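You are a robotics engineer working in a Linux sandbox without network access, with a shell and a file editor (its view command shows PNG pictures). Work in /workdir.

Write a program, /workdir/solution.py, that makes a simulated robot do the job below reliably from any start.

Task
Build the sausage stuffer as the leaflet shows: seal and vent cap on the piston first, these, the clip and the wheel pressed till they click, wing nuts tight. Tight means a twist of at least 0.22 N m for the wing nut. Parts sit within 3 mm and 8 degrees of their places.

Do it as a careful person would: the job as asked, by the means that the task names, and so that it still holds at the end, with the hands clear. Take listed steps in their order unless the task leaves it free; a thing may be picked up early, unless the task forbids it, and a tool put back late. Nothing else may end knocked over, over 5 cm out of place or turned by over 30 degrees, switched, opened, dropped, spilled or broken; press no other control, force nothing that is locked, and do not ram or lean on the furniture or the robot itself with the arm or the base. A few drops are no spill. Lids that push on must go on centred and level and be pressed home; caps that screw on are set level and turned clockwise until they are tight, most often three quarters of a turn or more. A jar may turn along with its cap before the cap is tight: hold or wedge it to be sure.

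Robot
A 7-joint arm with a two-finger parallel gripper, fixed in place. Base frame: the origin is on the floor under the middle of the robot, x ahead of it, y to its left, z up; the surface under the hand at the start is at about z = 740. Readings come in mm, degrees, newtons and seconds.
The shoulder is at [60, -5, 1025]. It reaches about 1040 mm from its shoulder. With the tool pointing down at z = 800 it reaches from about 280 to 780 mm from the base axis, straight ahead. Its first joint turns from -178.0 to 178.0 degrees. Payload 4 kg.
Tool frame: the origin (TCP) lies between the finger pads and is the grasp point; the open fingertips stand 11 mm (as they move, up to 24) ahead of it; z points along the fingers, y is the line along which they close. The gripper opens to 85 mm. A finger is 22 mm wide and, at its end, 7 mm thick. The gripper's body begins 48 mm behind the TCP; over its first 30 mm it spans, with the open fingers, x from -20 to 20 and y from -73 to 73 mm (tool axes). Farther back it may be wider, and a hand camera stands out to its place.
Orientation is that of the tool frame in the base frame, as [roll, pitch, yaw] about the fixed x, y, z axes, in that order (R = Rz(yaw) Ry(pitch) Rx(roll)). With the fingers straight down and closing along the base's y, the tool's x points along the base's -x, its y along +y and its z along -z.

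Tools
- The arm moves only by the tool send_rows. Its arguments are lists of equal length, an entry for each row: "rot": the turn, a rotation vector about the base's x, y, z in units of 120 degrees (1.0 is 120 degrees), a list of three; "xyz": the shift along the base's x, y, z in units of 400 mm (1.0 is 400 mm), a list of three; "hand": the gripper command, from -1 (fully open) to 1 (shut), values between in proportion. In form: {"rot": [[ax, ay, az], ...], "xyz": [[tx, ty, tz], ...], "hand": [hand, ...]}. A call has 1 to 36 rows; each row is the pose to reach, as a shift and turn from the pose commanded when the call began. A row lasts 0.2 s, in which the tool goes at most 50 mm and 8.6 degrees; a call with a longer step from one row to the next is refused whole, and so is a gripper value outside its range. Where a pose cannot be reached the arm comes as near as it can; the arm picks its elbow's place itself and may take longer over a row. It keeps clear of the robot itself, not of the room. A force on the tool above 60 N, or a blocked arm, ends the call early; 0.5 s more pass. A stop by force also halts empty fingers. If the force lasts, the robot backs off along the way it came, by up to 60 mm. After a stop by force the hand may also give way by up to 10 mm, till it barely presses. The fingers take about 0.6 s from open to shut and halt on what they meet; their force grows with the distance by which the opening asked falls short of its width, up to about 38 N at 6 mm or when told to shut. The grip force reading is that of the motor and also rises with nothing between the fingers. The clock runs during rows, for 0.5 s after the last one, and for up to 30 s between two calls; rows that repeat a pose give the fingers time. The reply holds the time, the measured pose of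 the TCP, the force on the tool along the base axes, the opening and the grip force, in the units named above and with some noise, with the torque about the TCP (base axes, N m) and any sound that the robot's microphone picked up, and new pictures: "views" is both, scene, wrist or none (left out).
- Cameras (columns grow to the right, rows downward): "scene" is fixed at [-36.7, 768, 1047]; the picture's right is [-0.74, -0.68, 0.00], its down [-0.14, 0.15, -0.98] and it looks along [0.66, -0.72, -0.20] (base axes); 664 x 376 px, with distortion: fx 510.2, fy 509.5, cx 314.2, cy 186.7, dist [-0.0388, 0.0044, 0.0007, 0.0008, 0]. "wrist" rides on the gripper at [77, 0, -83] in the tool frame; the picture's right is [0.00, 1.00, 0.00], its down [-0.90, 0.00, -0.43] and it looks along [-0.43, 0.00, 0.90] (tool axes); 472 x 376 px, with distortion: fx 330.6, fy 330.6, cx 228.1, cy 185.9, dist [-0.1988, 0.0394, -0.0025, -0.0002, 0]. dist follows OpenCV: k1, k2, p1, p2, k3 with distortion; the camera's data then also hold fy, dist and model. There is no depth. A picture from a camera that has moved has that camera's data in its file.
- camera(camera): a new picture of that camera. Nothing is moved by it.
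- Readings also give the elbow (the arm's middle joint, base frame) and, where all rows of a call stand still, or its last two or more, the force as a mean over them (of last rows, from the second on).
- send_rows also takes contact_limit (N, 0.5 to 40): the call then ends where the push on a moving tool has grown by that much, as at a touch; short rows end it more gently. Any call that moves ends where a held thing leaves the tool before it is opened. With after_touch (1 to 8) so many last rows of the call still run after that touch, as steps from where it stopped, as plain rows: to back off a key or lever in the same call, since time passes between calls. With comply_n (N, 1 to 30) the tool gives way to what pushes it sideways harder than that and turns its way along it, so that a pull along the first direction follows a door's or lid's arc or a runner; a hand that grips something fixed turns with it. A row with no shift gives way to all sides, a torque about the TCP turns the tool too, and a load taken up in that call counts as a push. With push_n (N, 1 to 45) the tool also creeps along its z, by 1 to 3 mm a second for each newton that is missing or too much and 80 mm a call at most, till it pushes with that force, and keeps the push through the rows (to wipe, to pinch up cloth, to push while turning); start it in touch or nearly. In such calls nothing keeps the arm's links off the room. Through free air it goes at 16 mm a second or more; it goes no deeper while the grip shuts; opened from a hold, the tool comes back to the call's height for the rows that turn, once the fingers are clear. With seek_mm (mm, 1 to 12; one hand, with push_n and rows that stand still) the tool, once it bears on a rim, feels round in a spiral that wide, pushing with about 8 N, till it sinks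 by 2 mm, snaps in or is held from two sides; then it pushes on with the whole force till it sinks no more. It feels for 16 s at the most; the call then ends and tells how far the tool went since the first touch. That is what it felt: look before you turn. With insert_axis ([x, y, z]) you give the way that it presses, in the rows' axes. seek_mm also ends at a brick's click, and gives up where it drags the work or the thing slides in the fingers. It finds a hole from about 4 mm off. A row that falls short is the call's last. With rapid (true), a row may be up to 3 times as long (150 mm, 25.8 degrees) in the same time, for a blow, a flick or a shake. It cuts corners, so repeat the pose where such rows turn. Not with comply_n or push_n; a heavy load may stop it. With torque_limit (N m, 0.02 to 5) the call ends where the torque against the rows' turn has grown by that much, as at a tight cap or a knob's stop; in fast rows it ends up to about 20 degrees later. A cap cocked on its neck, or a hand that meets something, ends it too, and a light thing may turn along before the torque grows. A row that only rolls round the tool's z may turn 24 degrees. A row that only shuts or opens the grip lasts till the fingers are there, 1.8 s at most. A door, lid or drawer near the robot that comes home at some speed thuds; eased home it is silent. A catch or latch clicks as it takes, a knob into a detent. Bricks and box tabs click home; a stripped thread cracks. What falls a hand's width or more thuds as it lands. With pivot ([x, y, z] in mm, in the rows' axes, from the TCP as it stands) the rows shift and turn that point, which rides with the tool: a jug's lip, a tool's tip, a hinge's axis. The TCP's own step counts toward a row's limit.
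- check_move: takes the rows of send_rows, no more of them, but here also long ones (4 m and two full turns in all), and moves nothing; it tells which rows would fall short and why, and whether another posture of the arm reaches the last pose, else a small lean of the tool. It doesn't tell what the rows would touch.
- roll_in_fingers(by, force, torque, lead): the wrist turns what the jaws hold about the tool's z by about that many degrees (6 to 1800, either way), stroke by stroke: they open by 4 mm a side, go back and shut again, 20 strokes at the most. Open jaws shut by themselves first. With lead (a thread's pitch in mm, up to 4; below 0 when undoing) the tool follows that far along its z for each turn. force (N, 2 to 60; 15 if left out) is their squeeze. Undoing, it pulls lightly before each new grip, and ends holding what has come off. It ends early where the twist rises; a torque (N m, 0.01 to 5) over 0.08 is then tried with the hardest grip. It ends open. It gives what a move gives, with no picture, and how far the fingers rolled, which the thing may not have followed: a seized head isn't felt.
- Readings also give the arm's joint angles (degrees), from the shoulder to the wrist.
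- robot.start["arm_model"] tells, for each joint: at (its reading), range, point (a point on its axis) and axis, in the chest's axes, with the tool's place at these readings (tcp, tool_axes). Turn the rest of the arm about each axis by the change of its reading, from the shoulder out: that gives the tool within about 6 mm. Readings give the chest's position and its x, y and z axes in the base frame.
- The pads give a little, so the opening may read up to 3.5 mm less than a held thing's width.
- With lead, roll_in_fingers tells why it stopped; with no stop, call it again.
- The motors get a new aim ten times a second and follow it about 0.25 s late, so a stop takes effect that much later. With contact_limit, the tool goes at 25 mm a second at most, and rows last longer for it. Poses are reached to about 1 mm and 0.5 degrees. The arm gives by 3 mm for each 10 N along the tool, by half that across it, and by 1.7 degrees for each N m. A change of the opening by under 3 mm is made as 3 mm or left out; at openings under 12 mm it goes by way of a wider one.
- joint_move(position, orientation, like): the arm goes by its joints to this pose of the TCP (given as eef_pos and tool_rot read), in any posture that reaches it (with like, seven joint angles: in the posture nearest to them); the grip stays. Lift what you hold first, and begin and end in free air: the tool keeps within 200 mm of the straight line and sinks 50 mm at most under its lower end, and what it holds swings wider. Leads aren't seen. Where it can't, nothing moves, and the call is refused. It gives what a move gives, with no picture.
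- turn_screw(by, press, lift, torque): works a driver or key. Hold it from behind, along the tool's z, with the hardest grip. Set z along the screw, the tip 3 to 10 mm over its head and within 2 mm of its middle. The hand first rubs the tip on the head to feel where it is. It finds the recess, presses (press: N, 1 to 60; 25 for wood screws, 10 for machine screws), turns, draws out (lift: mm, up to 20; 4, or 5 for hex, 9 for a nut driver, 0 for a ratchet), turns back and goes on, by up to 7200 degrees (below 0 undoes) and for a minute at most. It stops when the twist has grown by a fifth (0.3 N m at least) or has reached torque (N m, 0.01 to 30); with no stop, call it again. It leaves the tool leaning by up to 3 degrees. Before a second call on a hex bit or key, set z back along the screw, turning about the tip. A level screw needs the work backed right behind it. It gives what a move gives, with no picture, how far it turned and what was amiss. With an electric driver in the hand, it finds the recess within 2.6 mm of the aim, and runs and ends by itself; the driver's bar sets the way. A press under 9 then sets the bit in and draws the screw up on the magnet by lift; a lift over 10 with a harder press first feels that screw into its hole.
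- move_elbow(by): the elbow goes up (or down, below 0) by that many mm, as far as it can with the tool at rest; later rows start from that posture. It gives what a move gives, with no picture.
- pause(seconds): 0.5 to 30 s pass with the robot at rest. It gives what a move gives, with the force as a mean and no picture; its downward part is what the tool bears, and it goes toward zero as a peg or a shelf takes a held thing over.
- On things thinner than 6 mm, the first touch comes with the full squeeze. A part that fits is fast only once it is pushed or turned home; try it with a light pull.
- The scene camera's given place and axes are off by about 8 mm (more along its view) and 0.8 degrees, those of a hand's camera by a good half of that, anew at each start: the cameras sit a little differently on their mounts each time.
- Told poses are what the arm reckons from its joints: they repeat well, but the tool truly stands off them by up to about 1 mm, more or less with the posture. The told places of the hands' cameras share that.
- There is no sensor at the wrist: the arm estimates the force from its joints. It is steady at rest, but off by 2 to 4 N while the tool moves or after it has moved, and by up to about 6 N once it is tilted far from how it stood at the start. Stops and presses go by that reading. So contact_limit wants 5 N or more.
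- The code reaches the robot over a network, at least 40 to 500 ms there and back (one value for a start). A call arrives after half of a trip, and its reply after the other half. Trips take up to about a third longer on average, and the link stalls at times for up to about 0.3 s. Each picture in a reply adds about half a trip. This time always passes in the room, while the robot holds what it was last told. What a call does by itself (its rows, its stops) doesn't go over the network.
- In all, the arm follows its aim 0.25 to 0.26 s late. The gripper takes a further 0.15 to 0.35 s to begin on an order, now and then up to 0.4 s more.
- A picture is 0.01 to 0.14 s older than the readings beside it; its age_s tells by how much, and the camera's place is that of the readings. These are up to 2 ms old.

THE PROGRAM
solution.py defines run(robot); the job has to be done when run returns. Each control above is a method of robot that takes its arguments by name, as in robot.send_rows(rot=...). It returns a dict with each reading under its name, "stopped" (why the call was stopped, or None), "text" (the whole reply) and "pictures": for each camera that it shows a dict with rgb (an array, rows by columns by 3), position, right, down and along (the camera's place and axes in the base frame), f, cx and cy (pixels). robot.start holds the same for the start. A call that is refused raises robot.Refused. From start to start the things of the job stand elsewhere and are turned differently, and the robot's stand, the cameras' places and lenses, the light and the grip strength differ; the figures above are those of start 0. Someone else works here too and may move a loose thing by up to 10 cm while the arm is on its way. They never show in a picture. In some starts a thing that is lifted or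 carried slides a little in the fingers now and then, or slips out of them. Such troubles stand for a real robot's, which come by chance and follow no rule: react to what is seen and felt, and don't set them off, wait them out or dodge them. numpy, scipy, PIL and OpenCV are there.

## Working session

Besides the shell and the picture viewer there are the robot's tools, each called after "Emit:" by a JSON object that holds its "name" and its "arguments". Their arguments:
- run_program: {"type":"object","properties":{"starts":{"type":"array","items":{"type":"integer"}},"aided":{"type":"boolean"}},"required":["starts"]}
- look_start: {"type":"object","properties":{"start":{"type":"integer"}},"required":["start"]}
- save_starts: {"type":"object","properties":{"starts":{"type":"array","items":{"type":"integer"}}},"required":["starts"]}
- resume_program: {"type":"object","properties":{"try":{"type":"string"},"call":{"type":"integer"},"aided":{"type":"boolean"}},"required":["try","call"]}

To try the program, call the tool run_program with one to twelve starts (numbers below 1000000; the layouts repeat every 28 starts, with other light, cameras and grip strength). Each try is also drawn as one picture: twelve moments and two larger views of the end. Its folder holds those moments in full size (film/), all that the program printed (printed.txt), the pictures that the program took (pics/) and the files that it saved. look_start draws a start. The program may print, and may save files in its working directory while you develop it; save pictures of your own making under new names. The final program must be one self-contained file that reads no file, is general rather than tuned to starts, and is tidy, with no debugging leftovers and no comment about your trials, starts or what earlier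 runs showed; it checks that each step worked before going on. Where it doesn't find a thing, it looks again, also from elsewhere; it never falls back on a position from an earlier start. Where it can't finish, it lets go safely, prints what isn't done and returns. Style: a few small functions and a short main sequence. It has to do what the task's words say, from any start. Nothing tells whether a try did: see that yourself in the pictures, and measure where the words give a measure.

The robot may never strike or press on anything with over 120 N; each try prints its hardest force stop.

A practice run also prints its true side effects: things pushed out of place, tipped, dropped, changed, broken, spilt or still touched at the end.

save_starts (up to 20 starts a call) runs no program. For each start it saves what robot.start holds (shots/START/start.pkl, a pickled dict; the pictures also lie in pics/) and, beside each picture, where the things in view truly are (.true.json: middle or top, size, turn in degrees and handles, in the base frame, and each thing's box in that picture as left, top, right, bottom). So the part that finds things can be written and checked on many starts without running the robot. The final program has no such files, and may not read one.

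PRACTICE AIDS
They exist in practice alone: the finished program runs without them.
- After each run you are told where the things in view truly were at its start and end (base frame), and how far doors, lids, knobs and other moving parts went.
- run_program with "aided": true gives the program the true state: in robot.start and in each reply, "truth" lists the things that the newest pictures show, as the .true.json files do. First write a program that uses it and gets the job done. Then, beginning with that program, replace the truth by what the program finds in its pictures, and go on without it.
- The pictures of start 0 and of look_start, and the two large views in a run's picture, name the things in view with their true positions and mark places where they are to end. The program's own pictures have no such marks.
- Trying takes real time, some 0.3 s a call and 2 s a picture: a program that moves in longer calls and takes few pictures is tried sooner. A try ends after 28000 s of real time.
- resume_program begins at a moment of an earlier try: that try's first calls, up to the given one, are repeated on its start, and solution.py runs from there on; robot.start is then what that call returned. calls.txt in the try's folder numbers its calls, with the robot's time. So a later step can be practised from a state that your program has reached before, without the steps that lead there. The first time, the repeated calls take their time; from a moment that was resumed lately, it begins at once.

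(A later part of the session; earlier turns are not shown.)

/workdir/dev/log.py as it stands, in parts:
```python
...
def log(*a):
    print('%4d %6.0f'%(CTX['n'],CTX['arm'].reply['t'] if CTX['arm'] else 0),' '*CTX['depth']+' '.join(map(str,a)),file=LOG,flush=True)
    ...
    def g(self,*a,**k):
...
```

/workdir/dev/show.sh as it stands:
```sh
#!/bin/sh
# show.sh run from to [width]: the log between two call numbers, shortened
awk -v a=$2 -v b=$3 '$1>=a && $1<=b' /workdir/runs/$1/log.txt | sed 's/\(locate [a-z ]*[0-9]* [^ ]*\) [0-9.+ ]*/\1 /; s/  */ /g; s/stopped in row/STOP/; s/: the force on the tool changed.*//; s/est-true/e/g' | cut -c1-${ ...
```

Emit:
{"name": "run_program", "arguments": {"starts": [0,3,7,10,14,20], "aided": true}}

```text
start 0: the program ran to its end; ended at 1481 s after 800 calls; force stops 0; side effects: none; picture: runs/062_start0/film.png
truly, at the start (base frame, mm): stuffer stand middle [606.0, 194.0, 824.0], turned -89.0 degrees; stuffer barrel middle [619.0, 444.0, 797.0], turned 85.0 degrees; stuffing nozzle middle [432.0, 255.0, 751.0], turned -78.0 degrees; stuffer piston middle [647.0, 24.0, 822.0], turned -140.0 degrees; stuffer crosshead middle [460.0, -1.0, 751.0], turned -132.0 degrees; nozzle clip middle [374.0, 342.0, 748.0], turned 55.0 degrees; piston seal middle [530.0, 352.0, 745.0], turned -66.0 degrees; vent cap middle [535.0, -75.0, 746.0], turned -151.0 degrees; wing nut middle [432.0, 155.0, 750.0], turned 88.0 degrees; wing nut middle [376.0, 202.0, 750.0], turned -103.0 degrees; hand wheel middle [567.0, -19.0, 752.0], turned 125.0 degrees; yellow sprouting tier middle [466.0, -240.0, 761.0], turned 61.0 degrees; orange sprouting tier middle [641.0, -264.0, 761.0], turned 11.0 degrees; siphon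 cap middle [488.0, -378.0, 751.0], turned -89.0 degrees; wooden lid knob middle [418.0, -394.0, 754.0], turned -89.0 degrees
truly, at the end (base frame, mm): stuffer stand middle [606.0, 194.0, 824.0], turned -89.0 degrees; stuffer barrel middle [619.0, 444.0, 797.0], turned 85.0 degrees; stuffing nozzle middle [432.0, 255.0, 751.0], turned -78.0 degrees; stuffer piston middle [649.0, 24.0, 822.0], turned -138.0 degrees; stuffer crosshead middle [460.0, -1.0, 751.0], turned -132.0 degrees; nozzle clip middle [374.0, 342.0, 748.0], turned 55.0 degrees; piston seal middle [655.0, 37.0, 759.0], turned -56.0 degrees; vent cap middle [535.0, -75.0, 746.0], turned -151.0 degrees; wing nut middle [432.0, 155.0, 750.0], turned 88.0 degrees; wing nut middle [376.0, 202.0, 750.0], turned -103.0 degrees; hand wheel middle [567.0, -19.0, 752.0], turned 125.0 degrees; leaflet middle [853.0, 197.0, 873.0], turned -89.0 degrees; orange sprouting tier middle [641.0, -264.0, 761.0], turned 11.0 degrees; yellow sprouting tier middle [466.0, -240.0, 761.0], turned 61.0 degrees
0 0 it hung askew on the piston
1 0 there is no room to take it
1 1 there is no room to take it
1 2 there is no room to take it
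1 3 there is no room to take it
harness the fingers missed the seal
harness the fingers missed the seal
Trying to seal: there is no room to take it.
Trying to seal: there is no room to take it.
Trying to seal: there is no room to take it.
Trying to seal: there is no room to take it.
cut

start 3: the program ran to its end; ended at 1354 s after 800 calls; force stops 0; side effects: none; picture: runs/062_start3/film.png
truly, at the start (base frame, mm): stuffer stand middle [606.0, 264.0, 824.0], turned -89.0 degrees; stuffer barrel middle [588.0, 437.0, 797.0], turned -29.0 degrees; stuffing nozzle middle [459.0, 368.0, 751.0], turned -95.0 degrees; stuffer piston middle [658.0, 76.0, 822.0], turned -151.0 degrees; stuffer crosshead middle [503.0, 89.0, 751.0], turned 54.0 degrees; nozzle clip middle [673.0, 508.0, 748.0], turned -167.0 degrees; piston seal middle [411.0, 469.0, 745.0], turned -8.0 degrees; vent cap middle [386.0, -56.0, 746.0], turned 164.0 degrees; wing nut middle [378.0, 223.0, 750.0], turned -104.0 degrees; wing nut middle [412.0, 167.0, 750.0], turned 107.0 degrees; hand wheel middle [531.0, -10.0, 752.0], turned 39.0 degrees; yellow sprouting tier middle [466.0, -169.0, 761.0], turned 61.0 degrees; orange sprouting tier middle [641.0, -193.0, 761.0], turned 11.0 degrees; siphon cap middle [488.0, -307.0, 751.0], turned -89.0 degrees
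truly, at the end (base frame, mm): stuffer stand middle [606.0, 264.0, 824.0], turned -89.0 degrees; stuffer barrel middle [588.0, 437.0, 797.0], turned -29.0 degrees; stuffing nozzle middle [459.0, 368.0, 751.0], turned -95.0 degrees; stuffer piston middle [643.0, 85.0, 822.0], turned -150.0 degrees; stuffer crosshead middle [727.0, -52.0, 751.0], turned 0.0 degrees; nozzle clip middle [673.0, 508.0, 748.0], turned -167.0 degrees; piston seal middle [654.0, 95.0, 759.0], turned 18.0 degrees; vent cap middle [386.0, -56.0, 746.0], turned 164.0 degrees; wing nut middle [378.0, 223.0, 750.0], turned -104.0 degrees; wing nut middle [412.0, 167.0, 750.0], turned 107.0 degrees; hand wheel middle [531.0, -10.0, 752.0], turned 39.0 degrees; leaflet middle [853.0, 268.0, 873.0], turned -89.0 degrees; orange sprouting tier middle [641.0, -193.0, 761.0], turned 11.0 degrees; yellow sprouting tier middle [466.0, -169.0, 761.0], turned 61.0 degrees
0 0 it hung askew on the piston
Trying to seal: it has not clicked.
Trying to seal: it slipped out of the fingers.
Trying to seal: the seal cannot be gripped.
Trying to seal: the seal cannot be gripped.
Trying to seal: the seal cannot be gripped.
Trying to seal: the seal cannot be gripped.
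cut

start 7: the program ran to its end; ended at 897 s after 505 calls; force stops 0; side effects: none; picture: runs/062_start7/film.png
truly, at the start (base frame, mm): stuffer stand middle [686.0, 176.0, 824.0], turned -108.0 degrees; stuffer barrel middle [731.0, 443.0, 797.0], turned 159.0 degrees; stuffing nozzle middle [497.0, 232.0, 751.0], turned -69.0 degrees; stuffer piston middle [502.0, 87.0, 822.0], turned 70.0 degrees; stuffer crosshead middle [501.0, -39.0, 751.0], turned -132.0 degrees; nozzle clip middle [526.0, 328.0, 748.0], turned 46.0 degrees; piston seal middle [609.0, 378.0, 745.0], turned -111.0 degrees; vent cap middle [427.0, 149.0, 746.0], turned 17.0 degrees; wing nut middle [512.0, 464.0, 750.0], turned 91.0 degrees; wing nut middle [601.0, -72.0, 750.0], turned -73.0 degrees; hand wheel middle [643.0, -126.0, 752.0], turned -54.0 degrees; yellow sprouting tier middle [537.0, -240.0, 761.0], turned 61.0 degrees; orange sprouting tier middle [712.0, -264.0, 761.0], turned 11.0 degrees
truly, at the end (base frame, mm): stuffer stand middle [686.0, 176.0, 824.0], turned -108.0 degrees; stuffer barrel middle [731.0, 443.0, 797.0], turned 159.0 degrees; stuffing nozzle middle [497.0, 232.0, 751.0], turned -69.0 degrees; stuffer piston middle [506.0, 90.0, 822.0], turned 72.0 degrees; stuffer crosshead middle [501.0, -39.0, 751.0], turned -132.0 degrees; nozzle clip middle [526.0, 328.0, 748.0], turned 46.0 degrees; piston seal middle [506.0, 90.0, 754.0], turned -171.0 degrees; vent cap middle [427.0, 149.0, 746.0], turned 17.0 degrees; wing nut middle [512.0, 464.0, 750.0], turned 91.0 degrees; wing nut middle [601.0, -72.0, 750.0], turned -73.0 degrees; hand wheel middle [643.0, -126.0, 752.0], turned -54.0 degrees; yellow sprouting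 tier middle [537.0, -240.0, 761.0], turned 61.0 degrees; orange sprouting tier middle [712.0, -264.0, 761.0], turned 11.0 degrees; leaflet middle [924.0, 197.0, 873.0], turned -89.0 degrees
1 0 it hung askew on the piston
3 0 it hung askew on the piston
True 505

start 10: the program ran to its end; ended at 1068 s after 666 calls; force stops 0; side effects: none; picture: runs/062_start10/film.png
truly, at the start (base frame, mm): stuffer stand middle [657.0, 251.0, 824.0], turned -84.0 degrees; stuffer barrel middle [710.0, 470.0, 797.0], turned -72.0 degrees; stuffing nozzle middle [484.0, 321.0, 751.0], turned -79.0 degrees; stuffer piston middle [714.0, 71.0, 822.0], turned -134.0 degrees; stuffer crosshead middle [548.0, 16.0, 751.0], turned -141.0 degrees; nozzle clip middle [432.0, 258.0, 748.0], turned -86.0 degrees; piston seal middle [575.0, 512.0, 745.0], turned -41.0 degrees; vent cap middle [443.0, 390.0, 746.0], turned 145.0 degrees; wing nut middle [507.0, 206.0, 750.0], turned 122.0 degrees; wing nut middle [567.0, 405.0, 750.0], turned 36.0 degrees; hand wheel middle [777.0, -6.0, 752.0], turned 95.0 degrees
truly, at the end (base frame, mm): stuffer stand middle [657.0, 251.0, 824.0], turned -84.0 degrees; stuffer barrel middle [710.0, 470.0, 797.0], turned -72.0 degrees; stuffing nozzle middle [484.0, 321.0, 751.0], turned -79.0 degrees; stuffer piston middle [714.0, 71.0, 822.0], turned -137.0 degrees; stuffer crosshead middle [548.0, 16.0, 751.0], turned -141.0 degrees; nozzle clip middle [432.0, 258.0, 748.0], turned -86.0 degrees; piston seal middle [714.0, 71.0, 754.0], turned -71.0 degrees; vent cap middle [443.0, 390.0, 746.0], turned 145.0 degrees; wing nut middle [507.0, 206.0, 750.0], turned 122.0 degrees; wing nut middle [567.0, 405.0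, 750.0], turned 36.0 degrees; hand wheel middle [699.0, -45.0, 752.0], turned 94.0 degrees; orange sprouting tier middle [712.0, -193.0, 761.0], turned 11.0 degrees; leaflet middle [924.0, 268.0, 873.0], turned -89.0 degrees; yellow sprouting tier middle [537.0, -169.0, 761.0], turned 61.0 degrees; sprouter catch bowl middle [685.0, -365.0, 765.0], turned -89.0 degrees; wooden lid knob middle [489.0, -323.0, 754.0], turned -89.0 degrees
0 0 it hung askew on the piston
1 0 it hung askew on the piston
2 0 it hung askew on the piston
3 0 it hung askew on the piston
True 666

start 14: the program ran to its end; ended at 1194 s after 591 calls; force stops 0; side effects: none; picture: runs/062_start14/film.png
truly, at the start (base frame, mm): stuffer stand middle [610.0, 423.0, 824.0], turned -71.0 degrees; stuffer barrel middle [593.0, 664.0, 797.0], turned 161.0 degrees; stuffing nozzle middle [423.0, 405.0, 751.0], turned -109.0 degrees; stuffer piston middle [619.0, 216.0, 822.0], turned -145.0 degrees; stuffer crosshead middle [478.0, 193.0, 751.0], turned -5.0 degrees; nozzle clip middle [388.0, 587.0, 748.0], turned -42.0 degrees; piston seal middle [428.0, 686.0, 745.0], turned -139.0 degrees; vent cap middle [548.0, 291.0, 746.0], turned 12.0 degrees; wing nut middle [484.0, 563.0, 750.0], turned 158.0 degrees; wing nut middle [727.0, 182.0, 750.0], turned -83.0 degrees; hand wheel middle [679.0, 137.0, 752.0], turned -127.0 degrees; yellow sprouting tier middle [466.0, -28.0, 761.0], turned 61.0 degrees; orange sprouting tier middle [641.0, -52.0, 761.0], turned 11.0 degrees
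truly, at the end (base frame, mm): stuffer stand middle [610.0, 423.0, 824.0], turned -71.0 degrees; stuffer barrel middle [593.0, 664.0, 797.0], turned 161.0 degrees; stuffing nozzle middle [423.0, 405.0, 751.0], turned -109.0 degrees; stuffer piston middle [618.0, 214.0, 822.0], turned -146.0 degrees; stuffer crosshead middle [478.0, 193.0, 751.0], turned -5.0 degrees; nozzle clip middle [388.0, 587.0, 748.0], turned -42.0 degrees; piston seal middle [618.0, 214.0, 754.0], turned 158.0 degrees; vent cap middle [548.0, 291.0, 746.0], turned 12.0 degrees; wing nut middle [484.0, 563.0, 750.0], turned 158.0 degrees; wing nut middle [727.0, 182.0, 750.0], turned -83.0 degrees; hand wheel middle [679.0, 137.0, 752.0], turned -127.0 degrees; orange sprouting tier middle [641.0, -52.0, 761.0], turned 11.0 degrees; yellow sprouting tier middle [466.0, -28.0, 761.0], turned 61.0 degrees; leaflet middle [853.0, 410.0, 873.0], turned -89.0 degrees
1 0 it hung askew on the piston
2 0 it hung askew on the piston
3 0 it hung askew on the piston
True 591

start 20: the program ran to its end; ended at 902 s after 484 calls; force stops 0; side effects: none; picture: runs/062_start20/film.png
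truly, at the start (base frame, mm): stuffer stand middle [630.0, 149.0, 824.0], turned -74.0 degrees; stuffer barrel middle [669.0, 354.0, 797.0], turned 131.0 degrees; stuffing nozzle middle [504.0, 273.0, 751.0], turned -73.0 degrees; stuffer piston middle [683.0, -1.0, 822.0], turned -149.0 degrees; stuffer crosshead middle [518.0, -67.0, 751.0], turned -77.0 degrees; nozzle clip middle [439.0, 318.0, 748.0], turned 53.0 degrees; piston seal middle [545.0, 397.0, 745.0], turned 51.0 degrees; vent cap middle [514.0, 54.0, 746.0], turned 50.0 degrees; wing nut middle [542.0, 19.0, 750.0], turned -40.0 degrees; wing nut middle [406.0, 363.0, 750.0], turned 176.0 degrees; hand wheel middle [765.0, -96.0, 752.0], turned 53.0 degrees; yellow sprouting tier middle [502.0, -275.0, 761.0], turned 61.0 degrees; wooden lid knob middle [454.0, -429.0, 754.0], turned -89.0 degrees; siphon cap middle [524.0, -413.0, 751.0], turned -89.0 degrees; siphon cap middle [525.0, -473.0, 751.0], turned -89.0 degrees; orange sprouting tier middle [677.0, -299.0, 761.0], turned 11.0 degrees
truly, at the end (base frame, mm): stuffer stand middle [630.0, 149.0, 824.0], turned -74.0 degrees; stuffer barrel middle [669.0, 354.0, 797.0], turned 131.0 degrees; stuffing nozzle middle [504.0, 273.0, 751.0], turned -73.0 degrees; stuffer piston middle [690.0, -9.0, 822.0], turned -153.0 degrees; stuffer crosshead middle [518.0, -67.0, 751.0], turned -77.0 degrees; nozzle clip middle [439.0, 318.0, 748.0], turned 53.0 degrees; piston seal middle [690.0, -9.0, 754.0], turned 5.0 degrees; vent cap middle [514.0, 54.0, 746.0], turned 50.0 degrees; wing nut middle [542.0, 19.0, 750.0], turned -40.0 degrees; wing nut middle [406.0, 363.0, 750.0], turned 176.0 degrees; hand wheel middle [765.0, -96.0, 752.0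], turned 53.0 degrees; leaflet middle [889.0, 162.0, 873.0], turned -89.0 degrees; orange sprouting tier middle [677.0, -299.0, 761.0], turned 11.0 degrees; yellow sprouting tier middle [502.0, -275.0, 761.0], turned 61.0 degrees
harness it slipped out of the fingers
harness the fingers missed the seal
harness the fingers missed the seal
harness the fingers missed the seal
Trying to seal: it hung askew on the piston.
Trying to seal: the fingers missed the seal.
Trying to seal: it hung askew on the piston.
True 484
```

```bash
cd /workdir; for s in 0 3 7 10 14 20; do echo == $s; dev/show.sh 062_start$s 0 800 200 | grep -E "####|TROUBLE|TOOK|shift_seal|locate seal" | awk '/locate seal/{l=$0; next} /shift_seal/{if(l)print l; l=""} {print}' | sed 's/locate seal.*\[/ls [/' | cut -c1-130 | head -34; done
```

```text
== 0
 79 163 TOOK gap 5.5 of 5.4 [512.3 381.6 767.1 | 179.6 -50.1 15.4] (-0.2 0.0 0.3 -0.0 -0.1 -0.0)
 129 240 TOOK gap 70.3 of 70.6 [642.2 26.0 768.3 | -179.7 -60.0 -16.4] (-0.1 0.0 0.4 -0.0 -0.0 -0.0)
 133 246 #### TRIAL 0
 199 363 ls [640.0 18.7 754.6 | 15.1 -18.6 -3.4] e (1.4 0.5 1.0) yaw -3/-55 tilt 24
 199 363 shift_seal 0
 214 390 TOOK gap 70.3 of 70.6 [631.0 12.7 773.2 | -174.3 -58.7 24.1] (-0.3 0.0 0.2 -0.0 -0.2 -0.0)
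 220 399 TROUBLE it hung askew on the piston gap 80.4
 239 429 #### SEATED after 1
 269 483 TOOK gap 70.3 of 70.6 [642.4 26.6 767.7 | 179.9 -60.1 -19.1] (0.5 0.0 0.2 0.0 -0.1 -0.0)
 273 489 #### TRIAL 1
 339 607 ls [655.4 34.7 755.7 | -16.0 19.7 6.1] e (0.7 0.1 1.0) yaw 6/-53 tilt 25
 339 607 shift_seal 0
 339 607 TROUBLE there is no room to take it gap 85.2
 404 734 ls [655.1 34.7 755.8 | -19.8 16.1 -6.7] e (0.5 0.1 1.1) yaw -7/-53 tilt 25
 404 734 shift_seal 0
 404 734 TROUBLE there is no room to take it gap 85.2
 469 854 ls [655.0 34.6 755.6 | -20.8 14.5 -11.0] e (0.4 0.1 0.9) yaw -11/-53 tilt 25
 469 854 shift_seal 0
 469 854 TROUBLE there is no room to take it gap 85.2
 534 978 ls [655.1 34.5 755.8 | -17.6 18.3 0.9] e (0.5 -0.1 1.1) yaw 1/-53 tilt 25
 534 978 shift_seal 0
 534 978 TROUBLE there is no room to take it gap 85.2
 564 1032 TROUBLE the fingers missed the seal gap 63.1
 594 1083 TROUBLE the fingers missed the seal gap 63.1
 634 1160 ls [654.7 35.5 755.9 | -19.0 18.4 12.8] e (0.7 0.4 1.2) yaw 13/-56 tilt 26
 634 1160 shift_seal 0
 634 1160 TROUBLE there is no room to take it gap 85.2
 689 1265 ls [654.7 35.6 756.0 | -22.1 13.0 -0.9] e (0.7 0.3 1.3) yaw -1/-56 tilt 26
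 689 1265 shift_seal 0
 689 1265 TROUBLE there is no room to take it gap 85.2
 744 1370 ls [654.9 35.6 755.8 | -23.8 9.5 -8.8] e (0.9 0.4 1.1) yaw -9/-56 tilt 26
 744 1370 shift_seal 0
 744 1370 TROUBLE there is no room to take it gap 85.2
 799 1476 ls [654.8 35.8 755.7 | -22.7 11.4 -4.2] e (0.8 0.6 1.0) yaw -4/-56 tilt 26
== 3
 85 161 TOOK gap 6.0 of 5.4 [384.1 490.7 766.4 | -180.0 -50.0 33.6] (0.2 0.0 -0.4 0.0 -0.0 0.0)
 124 224 TOOK gap 70.8 of 70.6 [653.9 75.7 768.2 | 179.8 -60.0 0.6] (-0.2 0.0 0.0 0.0 0.0 0.0)
 128 230 #### TRIAL 0
 194 342 ls [656.0 84.8 755.1 | -22.4 -7.4 -1.5] e (0.5 -0.4 0.5) yaw -1/-42 tilt 24
 194 342 shift_seal 0
 206 365 TOOK gap 70.4 of 70.6 [649.8 89.5 773.7 | 149.3 -44.7 61.3] (-0.3 0.0 -0.0 0.0 0.1 -0.0)
 213 375 TROUBLE it hung askew on the piston gap 80.4
 232 403 #### SEATED after 1
 265 456 TOOK gap 70.8 of 70.6 [656.2 74.4 768.2 | -179.5 -59.5 -1.4] (0.2 0.0 0.5 0.0 0.5 0.0)
 269 462 #### TRIAL 1
 288 490 #### SEATED after 0
 313 535 TOOK gap 70.4 of 70.6 [645.3 73.4 768.1 | 180.0 -60.3 -4.4] (-0.2 0.0 -0.2 -0.0 -0.3 -0.0)
 317 541 #### TRIAL 2
 336 569 #### SEATED after 0
 364 617 TOOK gap 70.0 of 70.6 [653.2 71.5 768.1 | -179.8 -59.9 -1.8] (0.1 -0.0 0.3 -0.0 0.1 0.0)
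 368 623 #### TRIAL 3
 387 651 #### SEATED after 0
 427 711 shift_seal 25
 441 733 TOOK gap 70.8 of 70.6 [643.2 86.2 768.3 | -179.5 -60.2 5.2] (-0.2 0.0 0.1 -0.0 -0.2 -0.0)
 446 741 TROUBLE it has not clicked gap 81.6
 510 851 TOOK gap 28.0 of 27.6 [503.3 89.2 766.7 | 180.0 -0.1 54.2] (0.1 0.0 0.2 0.0 -0.1 0.0)
 558 933 TOOK gap 70.0 of 70.6 [616.4 83.9 776.7 | -178.0 -52.8 -1.9] (-0.7 0.0 -0.2 -0.0 -0.0 -0.0)
 560 935 TROUBLE it slipped out of the fingers gap 42.8
 610 1017 TROUBLE the seal cannot be gripped gap 85.2
 658 1102 TROUBLE the seal cannot be gripped gap 85.2
 706 1187 TROUBLE the seal cannot be gripped gap 85.2
 754 1272 TROUBLE the seal cannot be gripped gap 85.2
== 7
 86 164 TOOK gap 6.0 of 5.4 [621.1 346.3 766.8 | -179.6 -49.8 35.5] (-0.0 0.0 -0.1 0.0 0.2 -0.0)
 135 238 TOOK gap 69.9 of 70.6 [500.6 84.5 768.0 | -179.9 -59.9 69.2] (0.2 0.0 0.2 0.0 0.1 -0.0)
 139 244 #### TRIAL 0
 159 276 #### SEATED after 0
 189 328 TOOK gap 69.9 of 70.6 [505.9 80.8 769.3 | 179.3 -60.1 72.5] (-1.2 0.0 0.5 0.0 -0.1 -0.0)
 193 335 #### TRIAL 1
 262 469 ls [500.2 99.1 754.0 | -22.8 -7.7 2.7] e (0.5 -0.1 0.3) yaw 3/-175 tilt 24
 262 469 shift_seal 0
 275 493 TOOK gap 70.9 of 70.6 [496.4 108.6 772.4 | 172.1 -58.4 -52.3] (-0.0 0.0 0.2 0.0 -0.1 -0.0)
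 280 500 TROUBLE it hung askew on the piston gap 81.6
 299 533 #### SEATED after 1
 326 582 TOOK gap 69.9 of 70.6 [502.5 84.6 768.6 | -179.7 -60.4 72.5] (-0.6 0.0 0.2 -0.0 -0.4 -0.0)
 330 589 #### TRIAL 2
 350 621 #### SEATED after 0
 378 671 TOOK gap 70.5 of 70.6 [507.3 89.4 768.0 | -179.6 -59.7 72.1] (0.1 0.0 -0.0 -0.0 0.3 -0.0)
 382 677 #### TRIAL 3
 451 812 ls [496.1 94.2 753.8 | -11.8 -20.9 1.7] e (1.5 -0.8 -0.8) yaw 2/-167 tilt 24
 451 812 shift_seal 0
 464 836 TOOK gap 70.9 of 70.6 [488.8 99.2 772.4 | -178.0 -58.7 -34.7] (0.0 0.0 0.5 -0.0 0.1 0.0)
 469 843 TROUBLE it hung askew on the piston gap 81.6
 488 874 #### SEATED after 1
== 10
 82 158 TOOK gap 6.0 of 5.4 [545.9 528.5 766.8 | 179.9 -50.2 43.1] (-0.2 -0.0 -0.2 -0.0 -0.2 -0.0)
 127 224 TOOK gap 70.5 of 70.6 [709.9 71.8 767.9 | 179.5 -60.1 -12.0] (0.1 0.0 -0.1 -0.0 -0.1 -0.0)
 131 230 #### TRIAL 0
 196 335 ls [705.2 72.1 755.1 | -5.7 -24.3 4.2] e (1.2 -0.6 1.4) yaw 4/-67 tilt 24
 196 335 shift_seal 0
 208 358 TOOK gap 69.9 of 70.6 [694.0 74.4 773.1 | -178.4 -60.1 -13.6] (0.3 0.0 0.3 -0.0 -0.2 -0.0)
 215 366 TROUBLE it hung askew on the piston gap 80.1
 233 392 #### SEATED after 1
 266 443 TOOK gap 70.5 of 70.6 [710.6 70.7 768.4 | -179.5 -59.9 -14.1] (-0.4 -0.0 0.0 0.0 0.1 -0.0)
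 270 449 #### TRIAL 1
 335 554 ls [707.5 64.9 754.7 | 6.3 -23.1 8.5] e (0.8 -0.8 0.0) yaw 9/-65 tilt 23
 335 554 shift_seal 0
 348 578 TOOK gap 70.8 of 70.6 [697.6 60.6 772.6 | 178.8 -58.8 27.3] (0.5 0.0 0.1 -0.0 0.1 -0.0)
 355 587 TROUBLE it hung askew on the piston gap 81.6
 375 614 #### SEATED after 1
 403 659 TOOK gap 70.8 of 70.6 [713.9 70.1 767.7 | 179.7 -59.9 -16.9] (0.3 0.0 -0.1 0.0 0.1 -0.0)
 407 665 #### TRIAL 2
 470 765 ls [723.6 69.2 756.2 | -0.8 14.9 -1.3] e (0.8 -0.8 0.8) yaw -1/-67 tilt 15
 470 765 shift_seal 0
 488 794 TOOK gap 70.5 of 70.6 [728.3 68.4 768.9 | 167.4 -70.3 -10.3] (0.3 0.0 -0.1 -0.0 0.0 0.0)
 493 801 TROUBLE it hung askew on the piston gap 81.3
 512 829 #### SEATED after 1
 542 876 TOOK gap 69.9 of 70.6 [712.4 70.3 767.4 | 179.6 -60.1 -15.7] (0.5 0.0 -0.4 -0.0 -0.1 -0.0)
 546 882 #### TRIAL 3
 609 982 ls [722.4 61.8 755.1 | 15.9 12.8 -1.0] e (0.4 -0.6 0.5) yaw -1/-70 tilt 21
 609 982 shift_seal 0
 623 1005 TOOK gap 70.5 of 70.6 [721.4 58.2 774.0 | -164.7 -42.0 -27.0] (0.1 0.0 -0.5 -0.0 0.1 -0.0)
 628 1012 TROUBLE it hung askew on the piston gap 80.4
 646 1040 #### SEATED after 1
== 14
 83 178 TOOK gap 6.0 of 5.4 [393.7 688.8 767.1 | -179.9 -50.2 67.6] (-0.5 0.0 -0.1 -0.0 -0.2 -0.0)
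 136 274 TOOK gap 70.8 of 70.6 [614.6 215.7 767.5 | 179.4 -60.4 -8.8] (0.2 0.0 -0.7 -0.0 -0.4 0.0)
 140 281 #### TRIAL 0
 159 314 #### SEATED after 0
 186 373 TOOK gap 70.0 of 70.6 [615.7 221.3 769.3 | -179.5 -60.0 -11.1] (-1.0 0.0 0.8 0.0 -0.0 0.0)
 190 381 #### TRIAL 1
 256 516 ls [611.9 221.9 755.2 | -15.4 -18.2 3.9] e (0.4 -1.0 1.5) yaw 4/159 tilt 24
 256 516 shift_seal 0
 267 544 TOOK gap 70.4 of 70.6 [602.8 227.0 773.9 | 163.4 -55.3 1.5] (-0.2 0.0 0.3 -0.0 0.4 -0.0)
 274 554 TROUBLE it hung askew on the piston gap 80.4
 293 590 #### SEATED after 1
 327 658 TOOK gap 70.4 of 70.6 [615.6 214.4 768.4 | 179.7 -60.3 -10.7] (-0.6 0.0 -0.3 -0.0 -0.3 0.0)
 331 665 #### TRIAL 2
 397 802 ls [627.3 207.3 755.1 | 14.9 17.8 2.6] e (-0.2 0.2 1.5) yaw 3/158 tilt 23
 397 802 shift_seal 0
 408 829 TOOK gap 70.0 of 70.6 [632.2 203.3 767.2 | -172.6 -62.0 -39.9] (0.1 0.0 0.1 -0.0 -0.0 0.0)
 415 840 TROUBLE it hung askew on the piston gap 80.0
 438 880 #### SEATED after 1
 464 939 TOOK gap 70.8 of 70.6 [613.0 214.9 768.6 | -179.9 -60.2 -10.7] (-0.5 0.0 0.3 -0.0 -0.2 0.0)
 468 947 #### TRIAL 3
 534 1083 ls [610.8 221.1 755.0 | -16.0 -17.6 0.7] e (0.4 -0.7 1.4) yaw 1/159 tilt 24
 534 1083 shift_seal 0
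 545 1110 TOOK gap 70.8 of 70.6 [603.5 228.9 773.6 | -177.8 -58.5 -52.1] (-0.2 0.0 0.1 -0.0 0.0 0.0)
 550 1118 TROUBLE it hung askew on the piston gap 81.6
 569 1154 #### SEATED after 1
== 20
 87 188 TOOK gap 6.0 of 5.4 [510.2 401.9 767.1 | 179.9 -50.4 63.1] (-0.4 0.0 0.1 -0.0 -0.4 -0.0)
 135 269 TOOK gap 70.4 of 70.6 [678.7 -4.2 767.9 | -179.5 -59.7 14.9] (0.1 0.0 -0.2 -0.0 0.3 0.0)
 169 327 TROUBLE the fingers missed the seal gap 62.4
 198 379 TROUBLE the fingers missed the seal gap 62.4
 225 429 TROUBLE the fingers missed the seal gap 62.4
 274 519 ls [689.0 -13.9 754.6 | 20.8 11.6 -2.1] e (-0.1 0.4 0.9) yaw -2/4 tilt 24
 274 519 shift_seal 0
 283 541 TOOK gap 70.4 of 70.6 [687.2 -21.3 773.1 | -150.9 -43.8 -24.3] (-0.1 -0.0 0.0 0.0 -0.0 -0.0)
 291 554 TROUBLE it hung askew on the piston gap 81.6
 349 655 shift_seal 25
 361 676 TROUBLE the fingers missed the seal gap 62.4
 428 804 ls [687.4 4.8 754.9 | -22.6 -6.9 -2.1] e (-0.1 -0.3 0.3) yaw -2/3 tilt 24
 428 804 shift_seal 0
 443 833 TOOK gap 70.4 of 70.6 [681.7 9.6 773.9 | 150.6 -44.5 60.6] (-0.5 0.0 0.2 -0.0 0.1 0.0)
 450 843 TROUBLE it hung askew on the piston gap 81.2
```

```bash
cd /workdir; dev/show.sh 062_start3 387 615 190 | grep -v "align piston\|find piston\|right piston\|lower\|release\|locate piston" | head -70; echo; dev/show.sh 062_start20 130 175 190 | grep -v "align piston\|find piston\|right piston\|lower\|release\|locate piston";  dev/show.sh 062_start20 300 365 190 | grep -v "align piston\|find piston\|right piston\|lower\|release\|locate piston"
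```

```text
 387 651 align seal d (-0.4 0.1 -2.7 0.1 -0.2 -0.2) m 0.41 [659.1 76.6 754.8 | 0.0 0.2 -150.9] e (6.0 -4.4 -0.4) yaw -151/-38 tilt 15
 387 651 -> 1
 387 651 #### SEATED after 0
 387 651 ===== seal cpu 60
 387 651 mount seal 0
 387 651 confirm seal [0.0 0.0 9.0 | 0.0 0.0 0.0]
 388 651 align seal d (-0.4 0.1 -2.8 0.1 -0.2 -0.1) m 0.41 [659.1 76.6 754.7 | -0.0 0.2 -150.8] e (6.1 -4.4 -0.5) yaw -151/-38 tilt 15
 388 651 -> 1
 388 651 tamp seal
 400 672 . [650.8 79.6 787.1 | 180.0 -56.0 -16.1] F (-0.5 -1.3 4.6) Tz 0.24 gap 59.2 STOP 4
 400 672 bear 34 (-1.1 -3.0 5.1)
 401 674 . [650.9 79.3 786.4 | 180.0 -56.4 -16.2] F (-1.6 -1.8 8.9) Tz 0.20 gap 59.2 
 402 675 . [651.5 79.4 785.6 | 180.0 -56.7 -16.3] F (-3.5 -1.9 14.4) Tz 0.10 gap 59.6 
 403 676 . [652.0 79.1 785.1 | 180.0 -57.0 -16.4] F (-3.3 -2.5 19.1) Tz 0.08 gap 59.6 
 404 677 . [652.4 79.0 785.1 | -179.8 -57.5 -16.6] F (-3.4 -3.5 25.1) Tz 0.09 gap 60.4 
 405 678 . [653.1 78.9 784.8 | -179.8 -57.9 -16.7] F (-4.1 -3.2 30.4) Tz 0.06 gap 60.4 
 406 679 . [653.7 78.6 784.4 | -179.5 -58.2 -17.0] F (-4.4 -3.5 34.9) Tz 0.12 gap 60.8 
 407 680 . [654.4 78.1 784.0 | -178.9 -58.5 -17.4] F (-4.2 -4.7 37.9) Tz 0.17 gap 61.6 
 408 681 . [643.7 82.4 788.8 | 179.7 -53.7 -15.2] F (-1.0 -0.8 1.4) Tz 0.14 gap 58.8 STOP 2: the held thing left the tool; th 
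 409 682 unseat_seal
 427 711 shift_seal 25
 427 711 pick seal grip(71)
 427 711 take seal grip(71)
 432 721 align seal d (2.3 0.3 0.0 0.0 0.0 -1.5) m 0.46 [648.5 87.0 749.0 | 0.0 0.0 35.7] e (3.5 1.0 -6.2) yaw 36/-38 tilt 11
 441 733 TOOK gap 70.8 of 70.6 [643.2 86.2 768.3 | -179.5 -60.2 5.2] (-0.2 0.0 0.1 -0.0 -0.2 -0.0)
 446 741 TROUBLE it has not clicked gap 81.6
 446 741 recover
 448 743 mount seal 1
 464 768 confirm seal [0.0 0.0 9.0 | 0.0 0.0 0.0]
 465 768 align seal d (-0.9 0.5 -10.3 0.0 -0.4 -0.2) m 0.31 [642.1 85.2 747.2 | 0.2 0.4 -151.2] e (18.1 1.2 -6.1) yaw -151/-40 tilt 23
 470 778 align seal d (-0.6 -0.3 -1.4 0.1 -0.4 -0.2) m 0.44 [642.4 84.4 756.1 | 0.1 0.4 -151.2] e (18.4 0.4 2.8) yaw -151/-40 tilt 23
 475 786 align seal d (-1.4 1.0 6.7 -0.1 0.0 0.3) m 0.42 [641.7 85.8 764.2 | 0.0 -0.1 -150.7] e (17.7 1.8 11.0) yaw -151/-40 tilt 23
 475 786 -> 
 475 786 flip_seal
 475 786 find seal
 479 793 locate seal 0.51+0.41/0.85 /0.30 0.28 0.28+0.22/0.22 0.27 0.27+0.23/0.22 [625.5 84.3 753.7 | 2.1 -22.9 -2.2] e (-0.4 0.2 0.1) yaw -2/-40 tilt 23
 495 824 locate seal 0.51+0.37/0.76 /0.29 0.28 0.28+0.21/0.21 0.27 0.27+0.18/0.25 [625.7 84.4 754.6 | 1.7 -22.8 -1.2] e (-0.1 0.3 1.0) yaw -1/-40 tilt 23
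 495 824 shelve seal 
 495 824 clear piston seal
 495 824 find crosshead
 500 835 locate crosshead 0.70+0.79 [503.6 88.9 740.0 | 0.0 0.0 -125.8] e (0.6 -0.1 0.0) yaw -126/54 tilt 0
 500 835 shelve crosshead
 500 835 pick crosshead grip(28)
 500 835 take crosshead grip(28)
 506 844 align crosshead d (-0.1 0.3 0.0 0.0 0.0 -0.1) m 0.77 [503.6 89.1 740.0 | 0.0 0.0 -125.9] e (0.6 0.1 0.0) yaw -126/54 tilt 0
 510 851 TOOK gap 28.0 of 27.6 [503.3 89.2 766.7 | 180.0 -0.1 54.2] (0.1 0.0 0.2 0.0 -0.1 0.0)
 510 851 set_down [726.0 -52.0 740.0 | 0.0 0.0 180.0]
 514 857 CARRY crosshead checks 1 from [503.3 89.2 766.7 | 180.0 -0.1 54.2] to [725.9 -52.0 780.7 | 180.0 -0.1 -0.0] q (11 42 -1 105 1 33 42) (-0 64 12 49 -12 68 10) elbow 1208.1 h (20 52 77
 515 860 . [727.2 -52.1 766.7 | -179.9 0.0 0.1] F (-1.8 1.1 5.2) Tz 0.11 gap 28.0 
 518 864 find seal
 524 873 locate seal 0.62+0.46/0.63 /0.31 0.33 0.33+0.26/0.32 0.32 0.32+0.18/0.20 [624.3 84.0 751.6 | -1.4 3.7 -4.4] e (0.6 0.1 -1.6) yaw -4/-40 tilt 23
 540 905 locate seal 0.62+0.38/0.76 /0.23 0.33 0.33+0.22/0.24 0.32 0.32+0.18/0.25 [625.8 84.2 754.5 | 1.3 -22.8 -0.3] e (-0.0 0.1 0.9) yaw -0/-40 tilt 23
 540 905 shelve seal
 540 905 pick seal grip(71)
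 540 905 take seal grip(71)
 546 918 align seal d (-0.2 0.2 0.0 -0.0 0.0 -0.2) m 0.61 [621.9 84.2 763.2 | -178.7 -22.8 -0.5] e (-0.2 0.3 0.9) yaw -0/-40 tilt 23
 558 933 TOOK gap 70.0 of 70.6 [616.4 83.9 776.7 | -178.0 -52.8 -1.9] (-0.7 0.0 -0.2 -0.0 -0.0 -0.0)
 558 933 set_down [534.0 92.0 749.5 | 180.0 0.0 120.0]
 560 935 . [616.1 84.5 938.1 | -178.2 -52.7 -1.7] F (2.1 -1.1 0.4) Tz 0.25 gap 42.8 STOP 6: the held thing left the tool; th 
 560 935 CARRY seal checks 1 from [616.4 83.9 776.7 | -178.0 -52.8 -1.9] to [533.9 92.1 778.1 | 180.0 -30.0 120.0] q (10 53 -6 130 -16 -57 3) (14 25 -1 128 -26 -27 13) elbow 1406.0 h (161 16
 560 935 TROUBLE it slipped out of the fingers gap 42.8
 560 935 recover
 561 936 mount seal 2
 578 962 confirm seal [0.0 0.0 9.0 | 0.0 0.0 0.0]
 579 962 align seal d (-0.5 0.6 -4.0 -0.1 -0.4 0.2) m 0.42 [642.3 85.5 753.5 | 0.2 -0.3 -33.0] e (-11.7 -9.5 -0.7) yaw -33/18 tilt 25
 584 972 align seal d (-0.3 0.2 -3.4 -0.1 -0.3 0.1) m 0.45 [642.5 85.0 754.1 | 0.1 -0.3 -33.1] e (-11.5 -10.0 -0.2) yaw -33/18 tilt 25
 589 979 align seal d (-0.6 0.5 -1.4 0.0 -0.0 0.1) m 0.41 [642.2 85.3 756.1 | 0.1 -0.0 -33.1] e (-11.8 -9.7 1.8) yaw -33/18 tilt 25
 589 979 -> 
 589 979 flip_seal
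 589 979 find seal

 135 269 TOOK gap 70.4 of 70.6 [678.7 -4.2 767.9 | -179.5 -59.7 14.9] (0.1 0.0 -0.2 -0.0 0.3 0.0)
 137 273 . [684.7 -17.8 798.0 | -179.6 -59.7 15.0] F (-0.5 3.2 0.7) Tz -0.37 gap 59.6 STOP 5: the held thing left the tool; th 
 137 273 recover
 155 306 pick seal grip(71)
 155 306 take seal grip(71)
 159 313 align seal d (2.2 0.6 0.0 0.0 0.0 -0.3) m 0.42 [685.5 -1.7 749.0 | 0.0 0.0 -148.6] e (-4.5 14.3 -4.2) yaw -149/5 tilt 24
 169 327 TROUBLE the fingers missed the seal gap 62.4
 169 327 recover
 309 587 confirm seal [0.0 0.0 9.0 | 0.0 0.0 0.0]
 310 587 align seal d (-0.2 -0.3 -2.8 0.2 -0.1 0.1) m 0.40 [685.2 -5.4 754.7 | -0.1 0.2 -148.3] e (0.2 -4.4 -0.5) yaw -148/2 tilt 11
 310 587 -> 1
 310 587 tamp seal
 320 605 . [677.2 -10.0 774.2 | -179.9 -56.1 31.1] F (0.9 2.6 1.6) Tz -0.25 gap 59.2 
 320 605 bear 34 (-1.0 3.5 -0.9)
 321 606 . [678.2 -10.3 770.3 | 180.0 -56.1 31.2] F (0.3 2.1 0.4) Tz -0.20 gap 59.2 
 322 608 . [678.0 -10.3 768.6 | 180.0 -56.2 31.2] F (-2.0 1.4 4.0) Tz -0.21 gap 59.6 
 323 609 . [678.4 -10.3 768.5 | 180.0 -56.5 31.3] F (-4.0 1.4 9.5) Tz -0.20 gap 59.6 
 324 611 . [678.6 -10.6 768.0 | 180.0 -56.9 31.4] F (-6.0 2.0 15.0) Tz -0.17 gap 60.0 
 325 612 . [679.6 -11.5 768.4 | 179.9 -57.5 31.4] F (-5.2 1.8 20.1) Tz -0.15 gap 58.0 
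 326 614 . [679.5 -11.5 768.3 | 179.9 -57.8 31.4] F (-4.5 1.8 24.9) Tz -0.19 gap 58.0 
 327 615 . [679.4 -11.6 768.2 | 179.8 -58.1 31.4] F (-7.2 1.6 31.1) Tz -0.18 gap 58.0 
 328 617 . [679.4 -11.6 768.1 | 179.8 -58.3 31.5] F (-5.1 1.9 31.6) Tz -0.12 gap 58.0 
 329 618 . [679.3 -11.6 768.1 | 179.8 -58.5 31.5] F (-4.7 2.7 32.5) Tz -0.22 gap 58.0 
 331 620 unseat_seal
 333 624 . [677.7 -10.6 967.2 | -179.7 -56.1 30.8] F (-1.3 2.8 -0.7) Tz -0.51 gap 85.2 thud 
 349 655 shift_seal 25
 349 655 pick seal grip(71)
 349 655 take seal grip(71)
 354 665 align seal d (1.3 0.3 0.0 0.0 0.0 1.7) m 0.39 [689.5 -5.3 749.0 | 0.0 0.0 -148.1] e (6.5 -11.3 -4.2) yaw -148/4 tilt 24
 361 676 TROUBLE the fingers missed the seal gap 62.4
 361 676 recover
 363 680 mount seal 2
```

```bash
cd /workdir; python3 - <<'EOF'
import glob,re
good=[];bad=[]
for f in sorted(glob.glob('runs/0[456]*/log.txt')):
    L=open(f).read().split('\n')
    for i,l in enumerate(L):
        if 'confirm seal' in l:
            r=[];j=i+1
            while j<len(L) and '->' not in L[j] and j<i+12:
                m=re.search(r'align seal d \((\S+) (\S+) (\S+) .*m (\S+) .*est-true \((\S+) (\S+) (\S+)\).*tilt (\d+)',L[j])
                if m: r.append([float(x) for x in m.groups()])
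                j+=1
            if r:
                e=(r[0][4]**2+r[0][5]**2)**.5
                (good if r[0][7]<5 and e<4 else bad).append((f[5:18],int(l.split()[0]),[(x[3],x[2]) for x in r],r[0][7],round(e),L[j].split('->')[-1]))
good.sort(key=lambda g:g[2][0][0])
print(len(good),[g[2][0][0] for g in good][::8]); print(*good[:14],sep='\n'); print(sorted(g[2][0][1] for g in good)[::8], sorted(g[2][0][1] for g in good)[-6:])
print(); print(*sorted(bad,key=lambda g:-max(g[2])[0])[:24],sep='\n')
EOF
```

```text
49 [0.37, 0.7, 0.72, 0.75, 0.78, 0.8, 0.82]
('061_start22/l', 109, [(0.37, -4.8)], 0.0, 2, ' 1')
('045_start22/l', 160, [(0.5, -6.6)], 0.0, 1, ' 1')
('045_start1/lo', 166, [(0.63, -5.8)], 0.0, 1, ' 1')
('045_start8/lo', 171, [(0.69, -7.4)], 0.0, 0, ' 1')
('061_start115/', 98, [(0.69, -6.0)], 0.0, 1, ' 1')
('056_start116/', 132, [(0.7, -7.8)], 0.0, 1, ' 1')
('056_start121/', 98, [(0.7, -6.4)], 0.0, 1, ' 1')
('061_start111/', 181, [(0.7, -6.8)], 0.0, 1, ' 1')
('062_start10/l', 232, [(0.7, -6.9)], 0.0, 1, ' 1')
('056_start115/', 104, [(0.71, -6.1)], 0.0, 1, ' 1')
('061_start125/', 97, [(0.71, -8.0)], 0.0, 0, ' 1')
('045_start15/l', 186, [(0.72, -7.1)], 0.0, 1, ' 1')
('045_start2/lo', 164, [(0.72, -5.9)], 0.0, 1, ' 1')
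('045_start4/lo', 197, [(0.72, -7.4)], 0.0, 2, ' 1')
[-8.3, -7.7, -7.4, -7.1, -6.9, -6.4, -4.8] [-6.0, -6.0, -5.9, -5.8, -5.2, -4.8]

('049_start25/l', 150, [(0.73, -8.7)], 180.0, 1, ' 1')
('045_start26/l', 326, [(0.72, -9.6)], 180.0, 1, ' 1')
('045_start26/l', 249, [(0.71, -9.3)], 180.0, 1, ' 1')
('045_start26/l', 288, [(0.7, -9.4)], 180.0, 1, ' 1')
('047_start25/l', 415, [(0.7, -10.0)], 180.0, 1, ' 1')
('047_start25/l', 289, [(0.69, -9.4)], 180.0, 0, ' 1')
('045_start26/l', 210, [(0.68, -7.0)], 180.0, 1, ' 1')
('045_start25/l', 210, [(0.67, -8.5)], 180.0, 0, ' 1')
('047_start25/l', 230, [(0.67, -8.9)], 180.0, 0, ' 1')
('047_start25/l', 180, [(0.66, -7.9)], 180.0, 1, ' 1')
('047_start25/l', 473, [(0.66, -9.5)], 180.0, 0, ' 1')
('052_start25/l', 141, [(0.66, -8.5)], 180.0, 1, ' 1')
('045_start25/l', 251, [(0.64, -9.5)], 180.0, 1, ' 1')
('045_start25/l', 294, [(0.6, -9.4)], 180.0, 1, ' 1')
('054_start25/l', 158, [(0.6, -8.1)], 180.0, 1, ' 1')
('045_start25/l', 334, [(0.59, -9.3)], 180.0, 1, ' 1')
('062_start10/l', 374, [(0.59, -2.3)], 9.0, 2, ' 1')
('061_start114/', 105, [(0.46, -6.3), (0.53, -1.8), (0.39, -2.2)], 24.0, 12, ' ')
('047_start25/l', 351, [(0.49, -4.6)], 170.0, 3, ' 1')
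('062_start10/l', 424, [(0.42, -0.9), (0.49, -3.9), (0.38, -3.7)], 15.0, 7, ' ')
('062_start0/lo', 356, [(0.36, -4.0), (0.48, -3.0), (0.38, -0.7)], 25.0, 13, ' ')
('062_start0/lo', 421, [(0.38, -4.2), (0.48, -3.6), (0.42, -0.9)], 25.0, 13, ' ')
('062_start3/lo', 771, [(0.43, -4.6), (0.48, -3.3), (0.4, -1.6)], 25.0, 15, ' ')
('062_start0/lo', 486, [(0.36, -1.9), (0.47, -2.5), (0.4, -0.1)], 25.0, 14, ' ')
```

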